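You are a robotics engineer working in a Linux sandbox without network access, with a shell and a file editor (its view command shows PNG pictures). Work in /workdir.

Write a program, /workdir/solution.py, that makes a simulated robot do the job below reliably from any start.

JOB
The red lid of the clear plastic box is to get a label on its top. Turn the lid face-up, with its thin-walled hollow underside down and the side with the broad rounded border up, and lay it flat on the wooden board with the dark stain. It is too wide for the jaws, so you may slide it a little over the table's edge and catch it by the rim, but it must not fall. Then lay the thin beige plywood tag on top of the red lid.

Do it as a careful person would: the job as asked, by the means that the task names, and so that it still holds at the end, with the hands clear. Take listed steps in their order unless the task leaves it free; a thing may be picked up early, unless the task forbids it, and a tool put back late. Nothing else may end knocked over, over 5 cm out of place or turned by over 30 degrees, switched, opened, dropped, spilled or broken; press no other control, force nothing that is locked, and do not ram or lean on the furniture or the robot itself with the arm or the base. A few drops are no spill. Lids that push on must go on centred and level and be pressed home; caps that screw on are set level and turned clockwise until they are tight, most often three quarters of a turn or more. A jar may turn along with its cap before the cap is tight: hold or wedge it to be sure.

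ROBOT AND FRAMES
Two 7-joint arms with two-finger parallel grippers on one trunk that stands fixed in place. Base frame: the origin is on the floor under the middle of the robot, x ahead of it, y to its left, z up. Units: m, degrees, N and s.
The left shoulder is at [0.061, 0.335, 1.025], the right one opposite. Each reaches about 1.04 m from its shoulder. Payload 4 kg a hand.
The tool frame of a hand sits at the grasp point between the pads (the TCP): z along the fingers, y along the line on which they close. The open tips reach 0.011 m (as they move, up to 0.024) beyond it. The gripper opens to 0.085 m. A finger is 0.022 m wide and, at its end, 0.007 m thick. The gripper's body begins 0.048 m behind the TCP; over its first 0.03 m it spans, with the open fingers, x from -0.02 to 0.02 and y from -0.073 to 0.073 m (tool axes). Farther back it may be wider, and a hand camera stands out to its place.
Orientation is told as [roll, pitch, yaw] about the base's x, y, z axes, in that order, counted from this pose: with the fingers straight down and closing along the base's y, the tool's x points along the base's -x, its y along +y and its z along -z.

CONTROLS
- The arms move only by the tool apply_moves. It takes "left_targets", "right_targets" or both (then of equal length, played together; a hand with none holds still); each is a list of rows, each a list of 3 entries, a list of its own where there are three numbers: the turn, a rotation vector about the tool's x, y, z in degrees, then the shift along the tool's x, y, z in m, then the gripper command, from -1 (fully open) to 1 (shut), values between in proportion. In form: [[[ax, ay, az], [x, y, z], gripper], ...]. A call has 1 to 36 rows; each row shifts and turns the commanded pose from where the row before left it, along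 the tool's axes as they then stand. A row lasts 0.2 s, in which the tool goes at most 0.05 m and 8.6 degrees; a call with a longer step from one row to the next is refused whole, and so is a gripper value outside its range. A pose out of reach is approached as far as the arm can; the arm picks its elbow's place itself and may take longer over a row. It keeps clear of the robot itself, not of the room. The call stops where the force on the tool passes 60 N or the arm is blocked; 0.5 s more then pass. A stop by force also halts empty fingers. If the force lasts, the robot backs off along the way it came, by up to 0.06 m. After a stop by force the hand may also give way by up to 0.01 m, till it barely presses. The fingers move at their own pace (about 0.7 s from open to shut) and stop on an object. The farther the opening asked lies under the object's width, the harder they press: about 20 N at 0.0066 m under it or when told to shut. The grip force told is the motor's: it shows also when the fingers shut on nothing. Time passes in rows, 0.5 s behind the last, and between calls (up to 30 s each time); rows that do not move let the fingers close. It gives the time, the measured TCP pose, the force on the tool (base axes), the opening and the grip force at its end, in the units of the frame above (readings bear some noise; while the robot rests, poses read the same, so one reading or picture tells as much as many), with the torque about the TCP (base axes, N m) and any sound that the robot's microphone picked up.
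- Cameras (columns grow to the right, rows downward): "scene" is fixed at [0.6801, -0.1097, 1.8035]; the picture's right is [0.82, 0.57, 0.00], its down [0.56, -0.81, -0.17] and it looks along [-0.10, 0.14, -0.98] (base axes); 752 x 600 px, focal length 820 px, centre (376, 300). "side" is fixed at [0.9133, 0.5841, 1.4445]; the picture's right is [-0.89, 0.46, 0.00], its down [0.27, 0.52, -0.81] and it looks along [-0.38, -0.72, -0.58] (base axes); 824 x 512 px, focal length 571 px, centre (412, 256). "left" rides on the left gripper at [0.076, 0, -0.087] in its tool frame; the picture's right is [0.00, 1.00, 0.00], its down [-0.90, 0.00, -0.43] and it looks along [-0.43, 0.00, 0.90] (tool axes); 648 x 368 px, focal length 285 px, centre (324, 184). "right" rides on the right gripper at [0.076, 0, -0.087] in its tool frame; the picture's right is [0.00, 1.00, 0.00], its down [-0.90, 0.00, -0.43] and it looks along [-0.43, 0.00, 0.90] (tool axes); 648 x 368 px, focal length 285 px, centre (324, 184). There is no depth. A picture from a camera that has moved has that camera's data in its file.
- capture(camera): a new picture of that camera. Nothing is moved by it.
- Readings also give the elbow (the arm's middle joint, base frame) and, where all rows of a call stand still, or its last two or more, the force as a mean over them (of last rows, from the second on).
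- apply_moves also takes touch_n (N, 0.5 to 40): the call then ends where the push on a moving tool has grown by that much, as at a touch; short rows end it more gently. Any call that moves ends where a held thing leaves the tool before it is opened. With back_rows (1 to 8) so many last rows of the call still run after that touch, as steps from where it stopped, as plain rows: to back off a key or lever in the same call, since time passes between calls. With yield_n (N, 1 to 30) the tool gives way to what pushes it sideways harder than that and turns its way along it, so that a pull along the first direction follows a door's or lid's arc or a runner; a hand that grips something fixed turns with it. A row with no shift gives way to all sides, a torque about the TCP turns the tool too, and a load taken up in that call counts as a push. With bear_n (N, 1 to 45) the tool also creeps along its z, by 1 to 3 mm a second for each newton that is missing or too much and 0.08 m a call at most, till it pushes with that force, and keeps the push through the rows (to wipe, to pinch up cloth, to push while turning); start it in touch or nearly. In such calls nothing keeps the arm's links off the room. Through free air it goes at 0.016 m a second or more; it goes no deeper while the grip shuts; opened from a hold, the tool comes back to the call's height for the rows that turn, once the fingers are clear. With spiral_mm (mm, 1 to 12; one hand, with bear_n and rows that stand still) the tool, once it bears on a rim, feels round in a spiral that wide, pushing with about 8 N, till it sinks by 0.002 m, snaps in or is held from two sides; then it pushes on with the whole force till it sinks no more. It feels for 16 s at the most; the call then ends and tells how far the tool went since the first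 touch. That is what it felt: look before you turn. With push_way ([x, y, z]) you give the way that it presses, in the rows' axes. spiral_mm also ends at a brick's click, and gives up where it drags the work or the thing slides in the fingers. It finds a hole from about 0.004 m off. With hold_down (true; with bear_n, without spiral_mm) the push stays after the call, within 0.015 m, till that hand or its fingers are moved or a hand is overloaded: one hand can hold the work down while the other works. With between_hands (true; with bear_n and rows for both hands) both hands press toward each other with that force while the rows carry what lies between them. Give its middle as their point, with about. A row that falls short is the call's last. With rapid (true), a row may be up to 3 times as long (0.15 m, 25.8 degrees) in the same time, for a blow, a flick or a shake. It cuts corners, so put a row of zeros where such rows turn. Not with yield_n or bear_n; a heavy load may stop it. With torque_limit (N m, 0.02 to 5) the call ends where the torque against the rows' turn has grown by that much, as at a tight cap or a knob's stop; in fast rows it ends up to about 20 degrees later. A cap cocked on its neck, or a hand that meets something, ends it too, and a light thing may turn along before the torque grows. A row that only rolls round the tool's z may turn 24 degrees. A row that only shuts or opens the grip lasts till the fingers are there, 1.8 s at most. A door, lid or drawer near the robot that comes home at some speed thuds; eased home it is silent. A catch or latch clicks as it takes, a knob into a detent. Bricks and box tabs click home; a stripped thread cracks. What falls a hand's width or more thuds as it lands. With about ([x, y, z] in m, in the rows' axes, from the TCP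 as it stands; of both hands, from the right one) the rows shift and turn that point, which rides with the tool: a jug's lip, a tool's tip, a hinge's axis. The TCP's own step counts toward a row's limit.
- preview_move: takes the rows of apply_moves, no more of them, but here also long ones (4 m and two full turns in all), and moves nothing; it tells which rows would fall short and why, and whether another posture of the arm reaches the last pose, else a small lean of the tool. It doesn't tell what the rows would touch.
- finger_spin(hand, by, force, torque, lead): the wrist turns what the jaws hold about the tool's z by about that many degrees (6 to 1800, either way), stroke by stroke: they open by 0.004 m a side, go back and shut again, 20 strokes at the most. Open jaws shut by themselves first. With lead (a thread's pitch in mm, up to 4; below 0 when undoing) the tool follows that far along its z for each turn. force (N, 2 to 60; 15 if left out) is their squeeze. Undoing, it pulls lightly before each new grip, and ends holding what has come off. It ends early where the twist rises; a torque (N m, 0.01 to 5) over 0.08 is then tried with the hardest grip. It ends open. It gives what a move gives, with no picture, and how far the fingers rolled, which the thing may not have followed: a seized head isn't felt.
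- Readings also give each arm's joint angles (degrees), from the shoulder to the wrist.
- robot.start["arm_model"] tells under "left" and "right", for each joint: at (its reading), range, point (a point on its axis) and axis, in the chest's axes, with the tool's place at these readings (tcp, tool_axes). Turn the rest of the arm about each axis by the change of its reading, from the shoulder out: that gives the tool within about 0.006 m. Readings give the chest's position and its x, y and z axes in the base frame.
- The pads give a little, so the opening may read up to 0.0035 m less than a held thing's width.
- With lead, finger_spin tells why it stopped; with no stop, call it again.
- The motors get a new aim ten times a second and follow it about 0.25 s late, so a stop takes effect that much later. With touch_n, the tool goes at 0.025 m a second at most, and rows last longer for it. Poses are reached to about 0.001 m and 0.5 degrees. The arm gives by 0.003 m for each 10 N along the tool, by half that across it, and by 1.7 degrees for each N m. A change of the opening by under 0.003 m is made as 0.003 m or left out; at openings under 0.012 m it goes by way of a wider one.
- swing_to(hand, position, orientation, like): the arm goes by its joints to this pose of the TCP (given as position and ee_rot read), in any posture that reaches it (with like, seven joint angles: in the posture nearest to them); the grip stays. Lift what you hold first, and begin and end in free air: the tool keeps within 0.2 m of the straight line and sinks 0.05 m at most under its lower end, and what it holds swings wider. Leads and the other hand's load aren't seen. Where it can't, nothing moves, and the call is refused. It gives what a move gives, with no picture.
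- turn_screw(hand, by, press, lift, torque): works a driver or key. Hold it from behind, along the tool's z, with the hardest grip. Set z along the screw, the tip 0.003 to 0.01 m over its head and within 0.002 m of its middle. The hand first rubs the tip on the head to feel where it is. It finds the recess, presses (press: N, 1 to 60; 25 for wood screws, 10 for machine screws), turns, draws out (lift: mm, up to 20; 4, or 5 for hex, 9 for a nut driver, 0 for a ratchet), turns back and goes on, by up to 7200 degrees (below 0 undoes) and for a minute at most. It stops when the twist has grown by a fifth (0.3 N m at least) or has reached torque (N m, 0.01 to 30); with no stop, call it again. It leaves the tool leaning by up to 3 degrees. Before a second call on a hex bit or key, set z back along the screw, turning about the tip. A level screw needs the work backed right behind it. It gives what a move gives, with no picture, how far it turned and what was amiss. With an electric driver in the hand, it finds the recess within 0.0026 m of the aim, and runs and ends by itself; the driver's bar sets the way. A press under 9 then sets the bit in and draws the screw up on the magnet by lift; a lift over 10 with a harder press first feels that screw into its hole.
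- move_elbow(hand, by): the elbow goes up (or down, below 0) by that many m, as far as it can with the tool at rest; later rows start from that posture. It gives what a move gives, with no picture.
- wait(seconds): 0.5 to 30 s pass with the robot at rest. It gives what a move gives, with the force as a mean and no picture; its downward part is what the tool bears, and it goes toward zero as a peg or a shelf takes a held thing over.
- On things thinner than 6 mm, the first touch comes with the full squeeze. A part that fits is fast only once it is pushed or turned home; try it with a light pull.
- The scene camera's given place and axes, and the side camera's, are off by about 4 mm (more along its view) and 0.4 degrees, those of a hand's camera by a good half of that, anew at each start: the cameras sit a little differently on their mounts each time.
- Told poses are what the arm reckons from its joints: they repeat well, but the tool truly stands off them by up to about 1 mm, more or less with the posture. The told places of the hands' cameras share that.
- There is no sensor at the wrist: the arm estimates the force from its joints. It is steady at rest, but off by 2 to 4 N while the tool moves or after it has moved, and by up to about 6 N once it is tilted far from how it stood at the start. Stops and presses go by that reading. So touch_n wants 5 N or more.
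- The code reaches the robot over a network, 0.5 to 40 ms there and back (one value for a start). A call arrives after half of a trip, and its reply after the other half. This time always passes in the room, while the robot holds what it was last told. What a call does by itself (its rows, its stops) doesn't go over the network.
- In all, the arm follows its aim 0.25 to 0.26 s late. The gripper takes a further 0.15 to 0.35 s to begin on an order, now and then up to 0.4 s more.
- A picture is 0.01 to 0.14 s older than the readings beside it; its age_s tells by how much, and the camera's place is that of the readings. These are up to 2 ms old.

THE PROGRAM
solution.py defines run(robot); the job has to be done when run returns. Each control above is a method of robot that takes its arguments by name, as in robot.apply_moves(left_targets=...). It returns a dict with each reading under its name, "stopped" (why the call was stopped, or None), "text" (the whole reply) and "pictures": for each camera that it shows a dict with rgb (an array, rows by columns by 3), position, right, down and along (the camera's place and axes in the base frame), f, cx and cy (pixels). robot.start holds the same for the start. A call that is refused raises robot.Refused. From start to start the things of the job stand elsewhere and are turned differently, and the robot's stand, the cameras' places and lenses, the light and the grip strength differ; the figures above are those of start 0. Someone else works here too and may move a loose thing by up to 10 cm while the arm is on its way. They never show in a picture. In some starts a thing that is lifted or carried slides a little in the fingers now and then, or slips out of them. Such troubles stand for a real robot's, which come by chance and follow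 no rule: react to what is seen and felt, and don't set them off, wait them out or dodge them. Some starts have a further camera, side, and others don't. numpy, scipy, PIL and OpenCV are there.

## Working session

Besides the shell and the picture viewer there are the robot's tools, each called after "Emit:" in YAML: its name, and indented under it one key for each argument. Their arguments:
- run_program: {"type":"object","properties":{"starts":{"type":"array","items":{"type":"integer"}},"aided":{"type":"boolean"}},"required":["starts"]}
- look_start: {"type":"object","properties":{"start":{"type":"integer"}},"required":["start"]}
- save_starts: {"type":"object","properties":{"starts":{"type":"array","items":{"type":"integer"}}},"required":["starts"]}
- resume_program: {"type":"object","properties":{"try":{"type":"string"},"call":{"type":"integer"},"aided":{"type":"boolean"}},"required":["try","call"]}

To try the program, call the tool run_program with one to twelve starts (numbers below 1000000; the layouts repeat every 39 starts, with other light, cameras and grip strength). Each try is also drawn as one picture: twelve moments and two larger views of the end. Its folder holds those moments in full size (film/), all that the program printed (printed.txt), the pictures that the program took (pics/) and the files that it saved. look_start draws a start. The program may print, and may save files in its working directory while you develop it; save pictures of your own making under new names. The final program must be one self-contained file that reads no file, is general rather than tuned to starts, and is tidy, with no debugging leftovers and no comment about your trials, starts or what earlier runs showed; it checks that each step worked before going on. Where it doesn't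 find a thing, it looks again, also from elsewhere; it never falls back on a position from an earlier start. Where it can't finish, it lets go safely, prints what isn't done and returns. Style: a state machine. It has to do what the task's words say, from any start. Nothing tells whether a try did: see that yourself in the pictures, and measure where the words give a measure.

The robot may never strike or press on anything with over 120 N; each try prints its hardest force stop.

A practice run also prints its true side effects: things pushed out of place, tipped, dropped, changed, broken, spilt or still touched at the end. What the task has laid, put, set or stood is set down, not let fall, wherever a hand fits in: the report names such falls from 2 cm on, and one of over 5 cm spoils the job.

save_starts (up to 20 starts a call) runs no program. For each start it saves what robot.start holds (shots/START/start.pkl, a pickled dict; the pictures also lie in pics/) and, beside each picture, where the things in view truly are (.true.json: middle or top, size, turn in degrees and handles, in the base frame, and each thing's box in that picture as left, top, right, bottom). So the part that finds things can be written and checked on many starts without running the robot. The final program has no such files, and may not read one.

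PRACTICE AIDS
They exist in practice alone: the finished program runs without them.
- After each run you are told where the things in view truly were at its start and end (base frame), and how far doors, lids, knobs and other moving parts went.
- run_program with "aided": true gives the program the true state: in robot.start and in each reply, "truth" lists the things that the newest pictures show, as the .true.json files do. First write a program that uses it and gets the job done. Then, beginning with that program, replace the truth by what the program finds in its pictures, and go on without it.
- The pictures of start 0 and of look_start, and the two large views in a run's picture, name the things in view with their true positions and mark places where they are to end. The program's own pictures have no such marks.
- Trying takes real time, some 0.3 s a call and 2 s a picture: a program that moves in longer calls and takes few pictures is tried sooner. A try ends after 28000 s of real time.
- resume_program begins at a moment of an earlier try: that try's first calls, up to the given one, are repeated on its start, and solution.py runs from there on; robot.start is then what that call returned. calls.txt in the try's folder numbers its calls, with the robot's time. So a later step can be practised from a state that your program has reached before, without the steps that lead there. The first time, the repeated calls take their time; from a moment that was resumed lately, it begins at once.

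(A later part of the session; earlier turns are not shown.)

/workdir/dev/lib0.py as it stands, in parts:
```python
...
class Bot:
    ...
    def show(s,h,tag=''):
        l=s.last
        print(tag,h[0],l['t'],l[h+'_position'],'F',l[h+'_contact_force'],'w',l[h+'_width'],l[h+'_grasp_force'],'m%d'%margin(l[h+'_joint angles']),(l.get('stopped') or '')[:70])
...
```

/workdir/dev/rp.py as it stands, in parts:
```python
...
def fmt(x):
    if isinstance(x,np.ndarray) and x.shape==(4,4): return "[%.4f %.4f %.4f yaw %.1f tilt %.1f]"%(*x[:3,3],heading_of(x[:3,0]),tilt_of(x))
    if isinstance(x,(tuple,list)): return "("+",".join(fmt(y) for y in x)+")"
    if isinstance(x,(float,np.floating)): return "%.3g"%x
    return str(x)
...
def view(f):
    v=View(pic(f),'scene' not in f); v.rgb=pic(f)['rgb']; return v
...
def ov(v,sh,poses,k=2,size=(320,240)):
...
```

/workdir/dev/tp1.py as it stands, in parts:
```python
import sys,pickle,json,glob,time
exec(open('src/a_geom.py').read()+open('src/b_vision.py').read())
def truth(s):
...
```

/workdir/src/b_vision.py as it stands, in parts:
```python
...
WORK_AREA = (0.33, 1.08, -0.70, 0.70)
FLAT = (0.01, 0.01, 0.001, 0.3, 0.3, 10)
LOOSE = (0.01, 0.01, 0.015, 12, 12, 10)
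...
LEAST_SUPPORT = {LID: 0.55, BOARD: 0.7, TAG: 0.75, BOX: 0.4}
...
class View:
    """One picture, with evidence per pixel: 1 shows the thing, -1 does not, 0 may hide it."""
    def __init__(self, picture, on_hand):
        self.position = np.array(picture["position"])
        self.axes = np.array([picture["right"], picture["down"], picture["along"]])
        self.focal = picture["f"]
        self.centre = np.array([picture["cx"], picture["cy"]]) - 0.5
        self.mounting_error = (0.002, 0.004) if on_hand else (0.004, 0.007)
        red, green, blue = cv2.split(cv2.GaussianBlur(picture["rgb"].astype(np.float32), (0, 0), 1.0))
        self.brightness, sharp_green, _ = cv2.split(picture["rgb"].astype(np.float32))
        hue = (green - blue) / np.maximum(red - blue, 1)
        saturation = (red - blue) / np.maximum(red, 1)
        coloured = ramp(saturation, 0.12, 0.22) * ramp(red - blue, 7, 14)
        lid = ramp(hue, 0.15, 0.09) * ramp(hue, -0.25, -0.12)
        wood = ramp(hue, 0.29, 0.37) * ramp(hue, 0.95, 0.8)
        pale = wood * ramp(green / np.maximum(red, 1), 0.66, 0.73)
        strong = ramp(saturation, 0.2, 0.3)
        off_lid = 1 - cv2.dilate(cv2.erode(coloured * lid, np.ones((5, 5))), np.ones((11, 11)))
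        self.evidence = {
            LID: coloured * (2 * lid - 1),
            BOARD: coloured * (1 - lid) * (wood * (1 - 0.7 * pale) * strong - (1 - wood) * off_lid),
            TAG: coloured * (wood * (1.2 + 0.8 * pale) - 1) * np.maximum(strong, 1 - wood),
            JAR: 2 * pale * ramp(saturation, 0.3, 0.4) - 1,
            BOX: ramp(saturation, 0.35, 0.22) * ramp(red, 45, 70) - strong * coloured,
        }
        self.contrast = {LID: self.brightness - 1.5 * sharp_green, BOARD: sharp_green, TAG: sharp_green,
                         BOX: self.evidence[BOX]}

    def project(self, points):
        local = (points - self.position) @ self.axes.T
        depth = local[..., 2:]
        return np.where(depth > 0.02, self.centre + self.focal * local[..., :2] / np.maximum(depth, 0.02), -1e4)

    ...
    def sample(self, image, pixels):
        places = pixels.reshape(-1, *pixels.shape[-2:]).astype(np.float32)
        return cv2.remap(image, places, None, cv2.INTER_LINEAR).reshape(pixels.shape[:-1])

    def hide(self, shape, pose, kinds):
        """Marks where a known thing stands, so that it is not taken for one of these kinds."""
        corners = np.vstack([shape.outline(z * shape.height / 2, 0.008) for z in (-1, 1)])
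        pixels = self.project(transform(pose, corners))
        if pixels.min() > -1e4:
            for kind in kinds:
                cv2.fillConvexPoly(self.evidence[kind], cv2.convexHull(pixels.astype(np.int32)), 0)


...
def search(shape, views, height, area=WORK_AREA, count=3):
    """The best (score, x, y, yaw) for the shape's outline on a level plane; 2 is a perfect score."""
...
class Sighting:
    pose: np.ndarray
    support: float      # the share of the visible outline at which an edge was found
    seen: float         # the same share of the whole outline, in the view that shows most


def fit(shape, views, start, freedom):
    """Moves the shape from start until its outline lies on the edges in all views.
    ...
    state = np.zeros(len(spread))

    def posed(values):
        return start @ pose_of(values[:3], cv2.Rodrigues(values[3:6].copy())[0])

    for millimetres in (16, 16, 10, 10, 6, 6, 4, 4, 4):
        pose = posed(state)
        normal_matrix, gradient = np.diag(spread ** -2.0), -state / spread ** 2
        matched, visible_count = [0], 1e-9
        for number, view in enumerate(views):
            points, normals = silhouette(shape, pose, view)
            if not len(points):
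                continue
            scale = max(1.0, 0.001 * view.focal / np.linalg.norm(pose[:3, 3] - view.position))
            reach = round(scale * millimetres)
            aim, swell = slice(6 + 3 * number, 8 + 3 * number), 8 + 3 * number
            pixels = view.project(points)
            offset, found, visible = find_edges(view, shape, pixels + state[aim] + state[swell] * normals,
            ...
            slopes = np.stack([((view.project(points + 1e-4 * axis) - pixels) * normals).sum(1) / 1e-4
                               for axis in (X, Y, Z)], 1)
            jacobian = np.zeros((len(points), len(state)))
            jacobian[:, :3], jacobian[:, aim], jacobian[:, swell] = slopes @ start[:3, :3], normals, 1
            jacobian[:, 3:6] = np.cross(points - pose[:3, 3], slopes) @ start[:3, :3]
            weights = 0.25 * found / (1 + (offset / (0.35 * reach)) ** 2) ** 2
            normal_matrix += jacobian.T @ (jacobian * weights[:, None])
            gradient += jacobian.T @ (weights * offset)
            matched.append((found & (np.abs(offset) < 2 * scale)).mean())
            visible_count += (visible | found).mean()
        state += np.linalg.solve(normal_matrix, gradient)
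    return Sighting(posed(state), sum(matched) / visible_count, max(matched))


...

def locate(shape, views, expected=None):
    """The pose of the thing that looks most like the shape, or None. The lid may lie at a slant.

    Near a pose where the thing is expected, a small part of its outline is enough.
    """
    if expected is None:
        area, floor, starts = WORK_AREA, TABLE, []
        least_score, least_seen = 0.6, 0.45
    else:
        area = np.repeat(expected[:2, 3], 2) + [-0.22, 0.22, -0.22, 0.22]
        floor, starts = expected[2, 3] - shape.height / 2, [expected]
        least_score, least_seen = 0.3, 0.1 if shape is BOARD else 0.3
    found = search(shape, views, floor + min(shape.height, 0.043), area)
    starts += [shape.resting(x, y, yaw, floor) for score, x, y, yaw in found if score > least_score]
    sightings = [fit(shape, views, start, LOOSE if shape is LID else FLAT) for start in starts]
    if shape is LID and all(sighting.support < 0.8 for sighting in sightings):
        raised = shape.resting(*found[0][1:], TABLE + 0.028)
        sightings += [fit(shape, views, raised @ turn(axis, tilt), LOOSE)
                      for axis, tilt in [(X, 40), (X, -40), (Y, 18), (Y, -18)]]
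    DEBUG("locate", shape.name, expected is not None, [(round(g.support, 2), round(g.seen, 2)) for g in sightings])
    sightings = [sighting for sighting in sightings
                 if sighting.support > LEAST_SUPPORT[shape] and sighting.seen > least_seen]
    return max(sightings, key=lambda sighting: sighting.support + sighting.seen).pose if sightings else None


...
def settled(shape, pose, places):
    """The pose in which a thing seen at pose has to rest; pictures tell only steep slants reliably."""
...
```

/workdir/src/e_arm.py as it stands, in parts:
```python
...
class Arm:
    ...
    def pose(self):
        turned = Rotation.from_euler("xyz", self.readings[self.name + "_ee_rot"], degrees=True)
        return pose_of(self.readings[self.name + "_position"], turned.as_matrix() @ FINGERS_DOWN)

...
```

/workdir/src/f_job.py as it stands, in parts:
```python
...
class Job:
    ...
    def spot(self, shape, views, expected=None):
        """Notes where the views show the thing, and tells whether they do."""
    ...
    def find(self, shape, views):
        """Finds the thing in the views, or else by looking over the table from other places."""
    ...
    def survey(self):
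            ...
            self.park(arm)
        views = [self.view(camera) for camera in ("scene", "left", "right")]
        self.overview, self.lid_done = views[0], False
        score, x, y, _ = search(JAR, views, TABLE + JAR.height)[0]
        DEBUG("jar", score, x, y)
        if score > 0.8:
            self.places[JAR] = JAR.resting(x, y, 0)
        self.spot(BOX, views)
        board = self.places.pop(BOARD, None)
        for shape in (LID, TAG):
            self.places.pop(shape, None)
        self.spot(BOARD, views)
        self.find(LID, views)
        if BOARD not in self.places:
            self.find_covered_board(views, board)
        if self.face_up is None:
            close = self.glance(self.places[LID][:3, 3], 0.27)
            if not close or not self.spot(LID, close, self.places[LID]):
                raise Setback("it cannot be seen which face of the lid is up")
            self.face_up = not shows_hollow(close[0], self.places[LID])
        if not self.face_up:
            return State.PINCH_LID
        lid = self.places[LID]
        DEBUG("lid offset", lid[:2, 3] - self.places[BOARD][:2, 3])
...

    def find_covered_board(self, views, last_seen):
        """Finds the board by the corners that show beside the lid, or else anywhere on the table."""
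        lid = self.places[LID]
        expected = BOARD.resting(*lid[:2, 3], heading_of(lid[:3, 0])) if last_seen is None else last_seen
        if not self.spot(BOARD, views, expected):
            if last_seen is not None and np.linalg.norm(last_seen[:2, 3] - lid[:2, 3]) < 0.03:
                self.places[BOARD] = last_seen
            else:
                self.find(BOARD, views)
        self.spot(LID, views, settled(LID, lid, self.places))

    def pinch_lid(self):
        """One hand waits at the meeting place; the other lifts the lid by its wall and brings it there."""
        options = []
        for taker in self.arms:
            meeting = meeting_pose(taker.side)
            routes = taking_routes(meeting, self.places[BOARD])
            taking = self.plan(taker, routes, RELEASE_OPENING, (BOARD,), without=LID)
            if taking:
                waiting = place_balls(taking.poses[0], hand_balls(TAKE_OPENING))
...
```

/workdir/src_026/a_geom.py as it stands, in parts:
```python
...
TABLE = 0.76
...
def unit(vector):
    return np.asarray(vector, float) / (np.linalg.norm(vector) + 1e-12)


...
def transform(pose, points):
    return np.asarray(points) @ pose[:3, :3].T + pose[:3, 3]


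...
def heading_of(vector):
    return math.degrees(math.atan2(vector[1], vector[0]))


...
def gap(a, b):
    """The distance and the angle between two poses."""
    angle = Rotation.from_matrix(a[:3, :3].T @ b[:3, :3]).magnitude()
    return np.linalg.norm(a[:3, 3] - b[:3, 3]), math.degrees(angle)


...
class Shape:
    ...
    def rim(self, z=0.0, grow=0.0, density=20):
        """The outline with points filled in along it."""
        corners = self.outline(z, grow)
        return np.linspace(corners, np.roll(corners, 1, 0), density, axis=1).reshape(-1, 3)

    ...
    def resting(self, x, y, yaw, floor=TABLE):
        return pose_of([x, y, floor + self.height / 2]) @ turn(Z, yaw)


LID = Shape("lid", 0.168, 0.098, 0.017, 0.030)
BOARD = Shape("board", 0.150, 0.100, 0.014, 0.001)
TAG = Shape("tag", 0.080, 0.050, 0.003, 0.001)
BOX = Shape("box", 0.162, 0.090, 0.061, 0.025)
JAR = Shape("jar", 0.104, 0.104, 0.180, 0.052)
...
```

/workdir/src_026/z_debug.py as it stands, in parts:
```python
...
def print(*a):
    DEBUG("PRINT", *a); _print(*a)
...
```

```bash
cd /workdir; cat > dev/t19.py <<'EOF'
exec(open('/workdir/dev/rp.py').read())
SZ={0.17:LID,0.15:BOARD,0.08:TAG}
def load(f):
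    d=pickle.load(open(f,'rb')); v=View(d['pic'],d['cam']!='scene'); T={}
    for t in d['truth']:
        sh=SZ.get(t.get('size',[0])[0])
        if sh and 'yaw' in t: T[sh.name]=np.array(t['centre'])
    return v,T
sets=[]
for run in sorted(glob.glob('/workdir/runs/02[0-7]_*')):
    if not os.path.exists(run+'/log.txt'): continue
    L=open(run+'/log.txt').read().splitlines()
    for i,l in enumerate(L):
        if l.endswith('STATE SURVEY'):
            v=[x.split() for x in L[i+1:i+12] if x.split()[1]=='view'][:3]
            if [x[3] for x in v]==['scene','left','right']: sets.append((os.path.basename(run),[run+'/cap%03d.pkl'%int(x[2]) for x in v]))
res=[]
for name,fs in sets[int(sys.argv[1])::2]:
    vs,Ts=zip(*[load(f) for f in fs]); T={}
    for t in Ts: T.update(t)
    sc,x,y,_=search(JAR,vs,TABLE+JAR.height)[0]
    if sc>.8:
        for v in vs: v.hide(JAR,JAR.resting(x,y,0),(BOARD,TAG,BOX))
    for sh in (TAG,LID):
        for s,x,y,yaw in search(sh,vs,TABLE+sh.height):
            if s<.6: continue
            g=fit(sh,vs,sh.resting(x,y,yaw),FLAT if sh is TAG else LOOSE)
            res.append((sh.name,name,fs[0][-10:],s,g.pose[:3,3],g.support,g.seen,T.get(sh.name)))
pickle.dump(res,open('/tmp/ts%s.pkl'%sys.argv[1],'wb'))
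EOF
time (python dev/t19.py 0 & python dev/t19.py 1; wait)
python - <<'EOF'
import pickle,numpy as np
R=pickle.load(open('/tmp/ts0.pkl','rb'))+pickle.load(open('/tmp/ts1.pkl','rb'))
f=lambda r:'%s %s score %.2f at %s support %.2f seen %.2f truth %s'%(r[1],r[2],r[3],np.round(r[4],3),r[5],r[6],r[7])
for sh in ('tag','lid'):
    A=[r for r in R if r[0]==sh]
    T={}
    for r in A:
        if r[7] is not None and np.linalg.norm(r[4][:2]-r[7][:2])<.025 and r[7][2]<(.765 if sh=='tag' else 1):
            k=r[1:3]
            if k not in T or T[k][5]+T[k][6]<r[5]+r[6]: T[k]=r
    F=[r for r in A if r[7] is None or np.linalg.norm(r[4][:2]-r[7][:2])>=.04]
    print(sh,len(T),'true, weakest'); [print('  ',f(r)) for r in sorted(T.values(),key=lambda r:r[5]+r[6])[:7]]
    print('   lowest support',np.round(sorted(r[5] for r in T.values())[:10],2))
    print(sh,len(F),'false, strongest'); [print('  ',f(r)) for r in sorted(F,key=lambda r:-r[5]-r[6])[:9]]
    print('   highest support'); [print('  ',f(r)) for r in sorted([r for r in F if r[6]>.4],key=lambda r:-r[5])[:4]]
EOF
```

```text
tag 151 true, weakest
   022_start49 cap000.pkl score 1.16 at [ 0.688 -0.167  0.762] support 0.63 seen 0.62 truth [ 0.688 -0.168  0.761]
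   022_start47 cap000.pkl score 1.11 at [ 0.758 -0.007  0.761] support 0.64 seen 0.66 truth [ 0.755 -0.01   0.761]
   023_start66 cap000.pkl score 1.23 at [ 0.754 -0.061  0.761] support 0.72 seen 0.79 truth [ 0.754 -0.057  0.761]
   022_start42 cap000.pkl score 1.44 at [ 0.711 -0.007  0.761] support 0.81 seen 0.83 truth [ 0.709 -0.006  0.761]
   022_start51 cap000.pkl score 1.54 at [ 0.857 -0.051  0.761] support 0.81 seen 0.86 truth [ 0.856 -0.051  0.761]
   025_start73 cap000.pkl score 1.48 at [0.834 0.017 0.762] support 0.89 seen 0.93 truth [0.835 0.016 0.761]
   027_start138 cap027.pkl score 1.36 at [0.708 0.12  0.762] support 0.95 seen 0.95 truth [0.707 0.124 0.761]
   lowest support [0.63 0.64 0.72 0.81 0.81 0.89 0.9  0.9  0.92 0.95]
tag 469 false, strongest
   026_start102 cap005.pkl score 1.72 at [0.858 0.086 0.762] support 1.00 seen 1.00 truth None
   021_start26 cap008.pkl score 1.44 at [1.013 0.451 0.761] support 0.74 seen 0.83 truth [0.933 0.011 0.761]
   024_start50 cap010.pkl score 1.48 at [1.023 0.454 0.761] support 0.75 seen 0.82 truth [0.823 0.031 0.761]
   024_start50 cap015.pkl score 1.48 at [1.023 0.454 0.761] support 0.74 seen 0.82 truth [0.75  0.013 0.761]
   023_start50 cap016.pkl score 1.57 at [1.017 0.452 0.761] support 0.74 seen 0.82 truth [0.805 0.059 0.761]
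   024_start50 cap000.pkl score 1.57 at [1.017 0.452 0.761] support 0.74 seen 0.82 truth [ 0.986 -0.039  0.761]
   023_start50 cap011.pkl score 1.53 at [1.016 0.447 0.761] support 0.74 seen 0.82 truth [0.914 0.03  0.761]
   023_start50 cap021.pkl score 1.57 at [1.017 0.452 0.761] support 0.73 seen 0.82 truth [0.731 0.018 0.761]
   024_start50 cap005.pkl score 1.55 at [1.016 0.453 0.761] support 0.73 seen 0.82 truth [0.909 0.006 0.761]
   highest support
   026_start102 cap005.pkl score 1.72 at [0.858 0.086 0.762] support 1.00 seen 1.00 truth None
   024_start50 cap010.pkl score 1.48 at [1.023 0.454 0.761] support 0.75 seen 0.82 truth [0.823 0.031 0.761]
   024_start50 cap015.pkl score 1.48 at [1.023 0.454 0.761] support 0.74 seen 0.82 truth [0.75  0.013 0.761]
   023_start68 cap000.pkl score 0.94 at [0.918 0.478 0.761] support 0.74 seen 0.47 truth [0.76  0.135 0.761]
lid 228 true, weakest
   026_start91 cap007.pkl score 0.89 at [ 0.458 -0.075  0.767] support 0.64 seen 0.61 truth [ 0.457 -0.075  0.768]
   025_start53 cap000.pkl score 0.99 at [ 0.82  -0.159  0.793] support 0.69 seen 0.75 truth [ 0.812 -0.152  0.8  ]
   027_start124 cap025.pkl score 0.77 at [0.521 0.054 0.78 ] support 0.74 seen 0.77 truth [0.522 0.054 0.782]
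   027_start124 cap017.pkl score 1.16 at [0.522 0.055 0.779] support 0.75 seen 0.81 truth [0.524 0.054 0.782]
   025_start76 cap000.pkl score 1.30 at [ 0.71  -0.046  0.775] support 0.74 seen 0.86 truth [ 0.709 -0.05   0.77 ]
   025_start74 cap019.pkl score 0.83 at [ 0.489 -0.163  0.775] support 0.79 seen 0.87 truth [ 0.49  -0.161  0.782]
   025_start74 cap011.pkl score 1.21 at [ 0.489 -0.163  0.775] support 0.80 seen 0.87 truth [ 0.49  -0.161  0.782]
   lowest support [0.64 0.69 0.74 0.74 0.75 0.76 0.79 0.79 0.79 0.8 ]
lid 104 false, strongest
   026_start102 cap005.pkl score 0.85 at [0.663 0.087 0.766] support 0.98 seen 1.00 truth None
   026_start102 cap005.pkl score 1.48 at [0.663 0.083 0.767] support 0.98 seen 1.00 truth None
   026_start102 cap005.pkl score 0.80 at [0.662 0.079 0.768] support 0.96 seen 1.00 truth None
   023_start59 cap019.pkl score 0.62 at [ 0.521 -0.683  0.778] support 0.96 seen 0.91 truth [ 0.492 -0.072  0.782]
   022_start47 cap019.pkl score 0.71 at [0.404 0.525 0.779] support 0.94 seen 0.38 truth [0.548 0.079 0.782]
   022_start46 cap024.pkl score 0.68 at [0.424 0.5   0.768] support 0.93 seen 0.21 truth [0.532 0.059 0.782]
   027_start138 cap000.pkl score 0.75 at [ 0.825 -0.133  0.752] support 0.46 seen 0.62 truth [ 0.803 -0.1    0.768]
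   025_start76 cap011.pkl score 0.81 at [0.456 0.206 0.77 ] support 0.47 seen 0.55 truth [0.445 0.165 0.782]
   025_start71 cap000.pkl score 0.75 at [ 0.833 -0.188  0.757] support 0.42 seen 0.60 truth [ 0.804 -0.15   0.777]
   highest support
   026_start102 cap005.pkl score 0.85 at [0.663 0.087 0.766] support 0.98 seen 1.00 truth None
   026_start102 cap005.pkl score 1.48 at [0.663 0.083 0.767] support 0.98 seen 1.00 truth None
   026_start102 cap005.pkl score 0.80 at [0.662 0.079 0.768] support 0.96 seen 1.00 truth None
   023_start59 cap019.pkl score 0.62 at [ 0.521 -0.683  0.778] support 0.96 seen 0.91 truth [ 0.492 -0.072  0.782]
real	0m55.611s
user	1m48.369s
sys	0m1.759s
```

```bash
cd /workdir; cat > dev/t20.py <<'EOF'
exec(open('/workdir/dev/rp.py').read())
def load(f):
    d=pickle.load(open(f,'rb')); v=View(d['pic'],d['cam']!='scene'); v.rgb=d['pic']['rgb']; return v
rows=[]
for run,n,sh,xy in [('023_start59',19,LID,(.521,-.683)),('022_start47',19,LID,(.404,.525)),('024_start50',10,TAG,(1.023,.454)),('025_start72',0,BOARD,(.78,.62))]:
    vs=[load('/workdir/runs/%s/cap%03d.pkl'%(run,n+i)) for i in range(3)]
    c=min(search(sh,vs,TABLE+sh.height),key=lambda c:math.hypot(c[1]-xy[0],c[2]-xy[1]))
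    g=fit(sh,vs,sh.resting(*c[1:]),LOOSE if sh is LID else FLAT); print(run,fmt(g.pose),g.support,g.seen)
    rows.append(np.hstack([ov(v,sh,[g.pose],k=1,size=(240,200)) for v in vs]))
cv2.imwrite('/workdir/v/false1.png',np.vstack(rows))
EOF
python dev/t20.py
```

```text
023_start59 [0.5209 -0.6834 0.7777 yaw 2.9 tilt 8.9] 0.9598293626614234 0.9146341463414634
022_start47 [0.4044 0.5250 0.7787 yaw 10.7 tilt 12.1] 0.9374999976562499 0.375
024_start50 [1.0231 0.4536 0.7615 yaw 79.4 tilt 0.1] 0.7499999995813954 0.8229166666666666
025_start72 [0.7770 0.6245 0.7669 yaw 167.9 tilt 0.1] 0.7894736834127424 0.5104166666666666
```

View /workdir/v/false1.png

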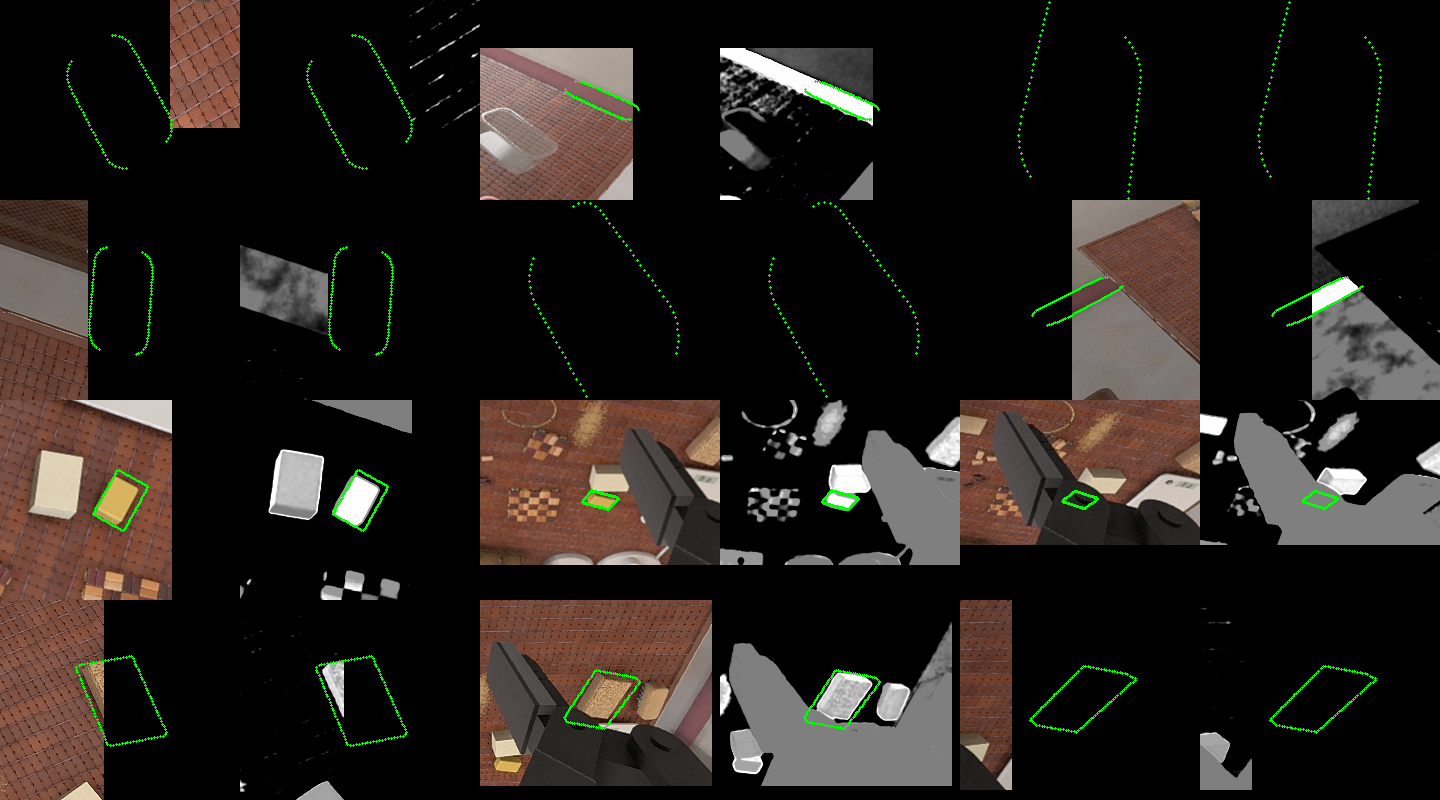

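```bash
cd /workdir; cat > dev/t21.py <<'EOF'
exec(open('/workdir/dev/rp.py').read())
R=pickle.load(open('/tmp/ts0.pkl','rb'))+pickle.load(open('/tmp/ts1.pkl','rb'))
T=[];F=[]
for r in R:
    if r[0]!='tag' or r[5]<.6 or r[6]<.45 or r[7] is None: continue
    n=int(r[2][3:6]); 
    d=pickle.load(open('/workdir/runs/%s/cap%03d.pkl'%(r[1],n),'rb')); p=d['pic']
    loc=(r[4]-np.array(p['position']))@np.array([p['right'],p['down'],p['along']]).T
    u,v=np.round(np.array([p['cx'],p['cy']])+p['f']*loc[:2]/loc[2]).astype(int)
    if not(5<u<p['rgb'].shape[1]-5 and 5<v<p['rgb'].shape[0]-5): continue
    c=np.median(p['rgb'][v-5:v+6,u-5:u+6].reshape(-1,3),0)
    (T if np.linalg.norm(r[4][:2]-r[7][:2])<.03 else F).append(((c[0]-c[2])/c[0],c[1]/c[0],r[5],r[6],r[1],np.round(r[4][:2],2).tolist()))
T=np.array([t[:2] for t in T]); print(len(T),'true saturation',np.percentile(T[:,0],[0,5,50,95,100]),'g/r',np.percentile(T[:,1],[0,5,50,95,100]))
seen=set()
for f in sorted(F,key=lambda f:-f[2]):
    if f[4] in seen: continue
    seen.add(f[4]); print('sat %.2f g/r %.2f support %.2f seen %.2f'%f[:4],f[4:])
    if len(seen)>24: break
EOF
python dev/t21.py
```

```text
218 true saturation [0.364 0.372 0.438 0.479 0.525] g/r [0.724 0.766 0.799 0.835 0.843]
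sat 0.69 g/r 0.77 support 0.75 seen 0.82 ('024_start50', [1.02, 0.45])
sat 0.30 g/r 0.88 support 0.74 seen 0.47 ('023_start68', [0.92, 0.48])
sat 0.70 g/r 0.75 support 0.74 seen 0.83 ('021_start26', [1.01, 0.45])
sat 0.68 g/r 0.78 support 0.74 seen 0.82 ('023_start50', [1.02, 0.45])
sat 0.68 g/r 0.77 support 0.73 seen 0.82 ('022_start50', [1.02, 0.45])
sat 0.73 g/r 0.73 support 0.72 seen 0.76 ('027_start138', [1.06, 0.45])
sat 0.74 g/r 0.72 support 0.72 seen 0.59 ('026_start91', [1.03, 0.46])
sat 0.71 g/r 0.76 support 0.72 seen 0.77 ('022_start43', [1.01, 0.39])
sat 0.71 g/r 0.74 support 0.71 seen 0.82 ('025_start77', [1.02, 0.5])
sat 0.74 g/r 0.74 support 0.70 seen 0.65 ('026_start101', [1.01, 0.44])
sat 0.34 g/r 0.85 support 0.65 seen 0.80 ('025_start45', [0.97, 0.44])
sat 0.72 g/r 0.75 support 0.63 seen 0.66 ('023_start63', [1.06, 0.49])
```

```bash
cd /workdir; python - <<'EOF'
def sub(f,a,b):
    s=open(f).read(); assert s.count(a)==1,(f,a,s.count(a)); open(f,'w').write(s.replace(a,b))
f='src/b_vision.py'
sub(f,'''        self.contrast = {LID: self.brightness - 1.5 * sharp_green, BOARD: sharp_green, TAG: sharp_green,
                         BOX: self.evidence[BOX]}
''','''        self.contrast = {LID: self.brightness - 1.5 * sharp_green, BOARD: sharp_green, TAG: sharp_green,
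                         BOX: self.evidence[BOX]}
        self.saturation = saturation
''')
sub(f,'''    def hide(self, shape, pose, kinds):
''','''    def median(self, image, points):
        """The image's median at those of the points that neither the lid nor a hand hides; NaN if too few show."""
        pixels = self.project(points)
        shown = self.sample(self.evidence[LID], pixels) < -0.5
        return np.median(self.sample(image, pixels)[shown]) if shown.mean() > 0.3 else np.nan

    def hide(self, shape, pose, kinds):
''')
sub(f,'''    seen: float         # the same share of the whole outline, in the view that shows most

''','''    shares: list        # for each view, the same share of the whole outline

    @property
    def seen(self):
        return max(self.shares)

''')
sub(f,'''        matched, visible_count = [0], 1e-9
''','''        shares, visible_count = [0.0] * len(views), 1e-9
''')
sub(f,'''            matched.append((found & (np.abs(offset) < 2 * scale)).mean())
''','''            shares[number] = (found & (np.abs(offset) < 2 * scale)).mean()
''')
sub(f,'''    return Sighting(posed(state), sum(matched) / visible_count, max(matched))
''','''    return Sighting(posed(state), sum(shares) / visible_count, shares)
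''')
sub(f,'''def locate(shape, views, expected=None):
    """The pose of the thing that looks most like the shape, or None. The lid may lie at a slant.

    Near a pose where the thing is expected, a small part of its outline is enough.
    """
    if expected is None:
        area, floor, starts = WORK_AREA, TABLE, []
        least_score, least_seen = 0.6, 0.45
    else:
        area = np.repeat(expected[:2, 3], 2) + [-0.22, 0.22, -0.22, 0.22]
        floor, starts = expected[2, 3] - shape.height / 2, [expected]
        least_score, least_seen = 0.3, 0.1 if shape is BOARD else 0.3
''','''def identifies(view, shape, pose):
    """Whether the view tells the thing from look-alikes: seen from above, a board stained, a tag beige."""
    if unit(view.position - pose[:3, 3])[2] < 0.55:
        return False
    middle, margin = (transform(pose, shape.rim(shape.height / 2, density=4) * [size, size, 1]) for size in (0.3, 0.85))
    if shape is BOARD:
        return view.median(view.brightness, middle) < 0.8 * view.median(view.brightness, margin)
    return shape is not TAG or view.median(view.saturation, middle) < 0.6


def convincing(shape, views, sighting, expected):
    """Near a pose where the thing is expected, a small part of its outline is enough; elsewhere it is not."""
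    if sighting.support < LEAST_SUPPORT[shape]:
        return False
    if expected is not None:
        return sighting.seen > (0.1 if shape is BOARD else 0.3) and gap(sighting.pose, expected)[0] < 0.16
    return any(share > 0.45 and identifies(view, shape, sighting.pose) for view, share in zip(views, sighting.shares))


def locate(shape, views, expected=None):
    """The pose of the thing that looks most like the shape, or None. The lid may lie at a slant."""
    if expected is None:
        area, floor, starts, least_score = WORK_AREA, TABLE, [], 0.6
    else:
        area = np.repeat(expected[:2, 3], 2) + [-0.22, 0.22, -0.22, 0.22]
        floor, starts, least_score = expected[2, 3] - shape.height / 2, [expected], 0.3
''')
sub(f,'''    sightings = [sighting for sighting in sightings
                 if sighting.support > LEAST_SUPPORT[shape] and sighting.seen > least_seen]
''','''    sightings = [sighting for sighting in sightings if convincing(shape, views, sighting, expected)]
''')
f='src/f_job.py'
sub(f,'''        board = self.places.pop(BOARD, None)
        for shape in (LID, TAG):
            self.places.pop(shape, None)
        self.spot(BOARD, views)
        self.find(LID, views)
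        if BOARD not in self.places:
            self.find_covered_board(views, board)
''','''        for shape in (LID, TAG):
            self.places.pop(shape, None)
        board_seen = BOARD in self.places and self.spot(BOARD, views, self.places[BOARD]) or self.spot(BOARD, views)
        self.find(LID, views)
        if not board_seen:
            self.find_covered_board(views)
''')
s=open(f).read()
a=s.index('    def find_covered_board'); b=s.index('    def pinch_lid')
s=s[:a]+'''    def find_covered_board(self, views):
        """Finds the board by the corners that show beside the lid, or from other places unless the lid covers it."""
        lid = self.places[LID]
        covered = BOARD in self.places and np.linalg.norm(self.places[BOARD][:2, 3] - lid[:2, 3]) < 0.03
        if not self.spot(BOARD, views, BOARD.resting(*lid[:2, 3], heading_of(lid[:3, 0]))) and not covered:
            self.find(BOARD, views)
        self.spot(LID, views, settled(LID, lid, self.places))

'''+s[b:]
open(f,'w').write(s)
EOF
cat > dev/t22.py <<'EOF'
# identity measures of true and false candidates, per view, on every three-view set and every single hand view
exec(open('/workdir/dev/rp.py').read())
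SZ={0.17:LID,0.15:BOARD,0.08:TAG}
res=[]
runs=[r for r in sorted(glob.glob('/workdir/runs/02[0-7]_*')) if os.path.exists(r+'/log.txt')]
for run in runs[int(sys.argv[1])::2]:
    caps=sorted(glob.glob(run+'/cap*.pkl')); D=[pickle.load(open(f,'rb')) for f in caps]
    groups=[[i,i+1,i+2] for i in range(len(D)-2) if [d['cam'] for d in D[i:i+3]]==['scene','left','right']][:3]
    groups+=[[i] for i in range(min(len(D),24)) if D[i]['cam']!='scene']
    for g in groups:
        vs=[View(D[i]['pic'],D[i]['cam']!='scene') for i in g]; T={}
        for i in g:
            for t in D[i]['truth']:
                sh=SZ.get(t.get('size',[0])[0])
                if sh and 'yaw' in t: T[sh]=np.array(t['centre'])
        if len(g)==3:
            sc,x,y,_=search(JAR,vs,TABLE+JAR.height)[0]; jar=JAR.resting(x,y,0)
        for v in vs: v.hide(JAR,jar,(BOARD,TAG,BOX))
        for sh in (TAG,LID,BOARD,BOX):
            if sh is BOX and len(g)==1: continue
            for s,x,y,yaw in search(sh,vs,TABLE+min(sh.height,.043)):
                if s<.6: continue
                f=fit(sh,vs,sh.resting(x,y,yaw),LOOSE if sh is LID else FLAT)
                if f.support<LEAST_SUPPORT[sh] or f.seen<=.45: continue
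                m=[]
                for v,share in zip(vs,f.shares):
                    if share>.45:
                        mid,mar=(transform(f.pose,sh.rim(sh.height/2,density=4)*[k,k,1]) for k in (.3,.85))
                        m.append((round(unit(v.position-f.pose[:3,3])[2],2),round(float(v.median(v.brightness,mid)/v.median(v.brightness,mar) if sh is BOARD else v.median(v.saturation,mid)),2)))
                res.append((sh.name,os.path.basename(run),g,f.pose[:3,3],f.support,f.seen,T.get(sh),T.get(LID),m,convincing(sh,vs,f,None)))
pickle.dump(res,open('/tmp/id%s.pkl'%sys.argv[1],'wb'))
EOF
time (python dev/t22.py 0 & python dev/t22.py 1; wait)
cat > dev/t22r.py <<'EOF'
import pickle,numpy as np
R=pickle.load(open('/tmp/id0.pkl','rb'))+pickle.load(open('/tmp/id1.pkl','rb'))
f=lambda r:'%s %s at %s sup %.2f seen %.2f truth %s %s'%(r[1],r[2],np.round(r[3],2).tolist(),r[4],r[5],None if r[6] is None else np.round(r[6],2).tolist(),[tuple(map(float,m)) for m in r[8]])
for sh in ('board','tag','lid'):
    A=[r for r in R if r[0]==sh]
    ok=lambda r:(np.linalg.norm(r[3][:2]-r[6][:2])<.04) if r[6] is not None else None
    T=[r for r in A if ok(r)]; F=[r for r in A if not ok(r)]
    print(sh,'true',len(T),'rejected',sum(not r[9] for r in T),'of them in surveys',sum(not r[9] and len(r[2])==3 for r in T),'| false',len(F),'accepted',sum(r[9] for r in F))
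    for r in [r for r in T if not r[9] and len(r[2])==3][:8]: print('  rej',f(r))
    for r in sorted([r for r in F if r[9]],key=lambda r:-r[4])[:12]: print('  acc',f(r))
A=[r for r in R if r[0]=='box']; print('box',len(A),'rejected',sum(not r[9] for r in A))
for r in [r for r in A if not r[9]][:10]: print('  rej',f(r))
EOF
python dev/t22r.py
```

```text
board true 231 rejected 12 of them in surveys 3 | false 73 accepted 4
  rej 026_start87 [15, 16, 17] at [0.64, 0.15, 0.77] sup 0.92 seen 0.48 truth [0.63, 0.15, 0.77] [(0.65, nan)]
  rej 025_start64 [11, 12, 13] at [0.69, -0.1, 0.77] sup 0.98 seen 0.50 truth [0.69, -0.1, 0.77] [(0.99, nan), (0.81, nan)]
  rej 025_start64 [15, 16, 17] at [0.69, -0.1, 0.77] sup 0.98 seen 0.48 truth [0.69, -0.1, 0.77] [(0.99, nan), (0.81, 1.02)]
  acc 026_start102 [6] at [0.57, 0.26, 0.77] sup 1.00 seen 0.97 truth None [(0.96, 0.57)]
  acc 026_start102 [5, 6, 7] at [0.57, 0.26, 0.77] sup 0.94 seen 0.97 truth None [(0.97, 0.54), (0.96, 0.57), (0.6, 0.61)]
  acc 026_start102 [7] at [0.57, 0.26, 0.77] sup 0.85 seen 0.80 truth None [(0.6, 0.58)]
  acc 023_start58 [0, 1, 2] at [0.95, 0.45, 0.77] sup 0.82 seen 0.48 truth [0.59, 0.33, 0.77] [(0.58, 0.46)]
tag true 675 rejected 19 of them in surveys 0 | false 20 accepted 12
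  acc 026_start102 [5, 6, 7] at [0.86, 0.09, 0.76] sup 1.00 seen 1.00 truth None [(0.93, 0.47), (0.71, 0.47), (0.63, 0.47)]
  acc 026_start102 [6] at [0.86, 0.09, 0.76] sup 1.00 seen 1.00 truth None [(0.71, 0.46)]
  acc 026_start102 [7] at [0.86, 0.09, 0.76] sup 1.00 seen 1.00 truth None [(0.63, 0.47)]
  acc 023_start52 [21] at [0.52, 0.3, 0.76] sup 1.00 seen 1.00 truth [0.51, 0.25, 0.79] [(0.58, 0.39)]
  acc 023_start52 [21] at [0.52, 0.3, 0.76] sup 1.00 seen 1.00 truth [0.51, 0.25, 0.79] [(0.58, 0.39)]
  acc 023_start52 [21] at [0.52, 0.29, 0.76] sup 1.00 seen 1.00 truth [0.51, 0.25, 0.79] [(0.58, 0.39)]
  acc 023_start66 [21] at [0.63, 0.2, 0.76] sup 1.00 seen 1.00 truth [0.62, 0.16, 0.79] [(0.63, 0.45)]
  acc 026_start102 [8] at [0.86, 0.09, 0.76] sup 1.00 seen 0.64 truth None [(0.76, 0.46)]
  acc 025_start64 [15, 16, 17] at [0.8, 0.13, 0.76] sup 0.93 seen 0.52 truth [0.68, -0.1, 0.85] [(0.97, 0.4)]
  acc 026_start87 [17] at [0.7, 0.26, 0.76] sup 0.85 seen 0.59 truth [0.66, 0.16, 0.85] [(0.58, 0.44)]
  acc 025_start71 [5] at [0.73, -0.16, 0.76] sup 0.84 seen 0.50 truth [0.8, 0.03, 0.76] [(0.73, 0.57)]
  acc 023_start60 [17] at [0.64, 0.29, 0.76] sup 0.84 seen 0.60 truth [0.62, 0.19, 0.85] [(0.58, 0.43)]
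lid true 1012 rejected 4 of them in surveys 0 | false 107 accepted 93
  acc 026_start102 [6] at [0.66, 0.09, 0.77] sup 1.00 seen 1.00 truth None [(0.82, nan)]
  acc 026_start102 [6] at [0.67, 0.07, 0.75] sup 1.00 seen 1.00 truth None [(0.81, nan)]
  acc 026_start102 [7] at [0.66, 0.08, 0.77] sup 1.00 seen 1.00 truth None [(0.7, nan)]
  acc 026_start102 [7] at [0.67, 0.1, 0.75] sup 1.00 seen 1.00 truth None [(0.7, nan)]
  acc 026_start108 [13] at [0.54, 0.24, 0.75] sup 1.00 seen 1.00 truth [0.53, 0.2, 0.78] [(0.63, nan)]
  acc 026_start102 [5, 6, 7] at [0.66, 0.09, 0.77] sup 0.98 seen 1.00 truth None [(0.98, nan), (0.82, nan), (0.7, nan)]
  acc 026_start102 [5, 6, 7] at [0.66, 0.08, 0.77] sup 0.98 seen 1.00 truth None [(0.98, nan), (0.81, nan), (0.7, nan)]
  acc 026_start102 [5, 6, 7] at [0.66, 0.08, 0.77] sup 0.96 seen 1.00 truth None [(0.98, nan), (0.81, nan), (0.7, nan)]
  acc 026_start102 [9] at [0.66, 0.09, 0.77] sup 0.94 seen 0.89 truth None [(0.89, nan)]
  acc 026_start108 [18] at [0.54, 0.24, 0.75] sup 0.94 seen 0.94 truth [0.53, 0.2, 0.78] [(0.63, nan)]
  acc 026_start102 [8] at [0.66, 0.09, 0.77] sup 0.92 seen 0.92 truth None [(0.99, nan)]
  acc 026_start87 [9] at [0.7, 0.04, 0.79] sup 0.87 seen 0.87 truth [0.62, 0.15, 0.93] [(0.75, nan)]
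box 137 rejected 5
  rej 023_start56 [11, 12, 13] at [0.56, -0.47, 0.79] sup 0.70 seen 0.74 truth None [(0.47, 0.23)]
  rej 023_start56 [11, 12, 13] at [0.56, -0.49, 0.79] sup 0.45 seen 0.66 truth None [(0.47, nan)]
  rej 025_start71 [11, 12, 13] at [0.99, 0.6, 0.79] sup 0.65 seen 0.48 truth None [(0.51, nan)]
  rej 025_start75 [11, 12, 13] at [0.89, 0.6, 0.79] sup 0.59 seen 0.52 truth None [(0.54, 0.18)]
  rej 025_start75 [16, 17, 18] at [0.89, 0.6, 0.79] sup 0.59 seen 0.53 truth None [(0.54, 0.18)]
real	4m49.613s
user	9m17.550s
sys	0m9.621s
```

```bash
cd /workdir; python - <<'EOF'
import pickle,numpy as np
R=pickle.load(open('/tmp/id0.pkl','rb'))+pickle.load(open('/tmp/id1.pkl','rb'))
for sh in ('box','lid','tag','board'):
    B={}
    for r in R:
        if r[0]==sh and len(r[2])==3 and r[9] and (sh=='box' or (r[6] is not None and np.linalg.norm(r[3][:2]-r[6][:2])<.03)):
            k=(r[1],r[2][0])
            if k not in B or B[k][4]+B[k][5]<r[4]+r[5]: B[k]=r
    print(sh,len(B),[(round(float(r[5]),2),r[1],r[2][0]) for r in sorted(B.values(),key=lambda r:r[5])[:8]])
F=[r for r in R if r[0]=='lid' and r[9] and r[6] is not None and np.linalg.norm(r[3][:2]-r[6][:2])>.12]
for r in F[:12]: print(r[1],r[2],np.round(r[3],2),round(r[4],2),round(r[5],2),r[6])
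print(np.sort([min(m[1] for m in r[8] if m[0]>=.55 and m[1]==m[1]) for r in R if r[0]=='board' and r[9] and r[6] is not None and np.linalg.norm(r[3][:2]-r[6][:2])<.03])[-12:])
EOF
```

```text
box 111 [(0.47, '022_start44', 15), (0.47, '022_start49', 15), (0.47, '026_start85', 0), (0.47, '027_start85', 0), (0.49, '025_start45', 16), (0.51, '023_start60', 0), (0.52, '022_start49', 0), (0.52, '023_start58', 0)]
lid 157 [(0.58, '022_start51', 15), (0.61, '026_start91', 7), (0.69, '022_start42', 15), (0.7, '023_start57', 15), (0.75, '025_start53', 0), (0.78, '023_start52', 15), (0.79, '023_start66', 15), (0.8, '023_start62', 11)]
tag 128 [(0.83, '022_start42', 0), (0.83, '027_start99', 16), (0.86, '022_start51', 0), (0.93, '025_start73', 0), (0.94, '026_start99', 16), (1.0, '022_start42', 11), (1.0, '022_start44', 0), (1.0, '022_start44', 11)]
board 57 [(0.58, '025_start64', 0), (0.71, '023_start62', 0), (0.72, '023_start67', 0), (0.72, '023_start67', 3), (0.73, '025_start71', 0), (0.73, '026_start101', 0), (0.78, '025_start74', 0), (0.78, '025_start76', 0)]
022_start42 [16] [ 0.83 -0.2   0.76] 0.59 0.55 [0.59  0.042 0.782]
022_start51 [5] [ 0.72 -0.08  0.77] 0.62 0.52 [ 0.603 -0.022  0.91 ]
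025_start73 [7] [ 0.7  -0.05  0.78] 0.71 0.47 [0.598 0.019 0.911]
026_start87 [5] [ 0.72 -0.07  0.76] 0.56 0.5 [ 0.601 -0.02   0.907]
026_start87 [9] [0.7  0.04 0.79] 0.87 0.87 [0.621 0.147 0.933]
022_start52 [7] [ 0.71 -0.09  0.77] 0.61 0.48 [ 0.6   -0.021  0.907]
[0.68 0.68 0.7  0.71 0.71 0.71 0.71 0.72 0.73 0.73 0.73 0.74]
```

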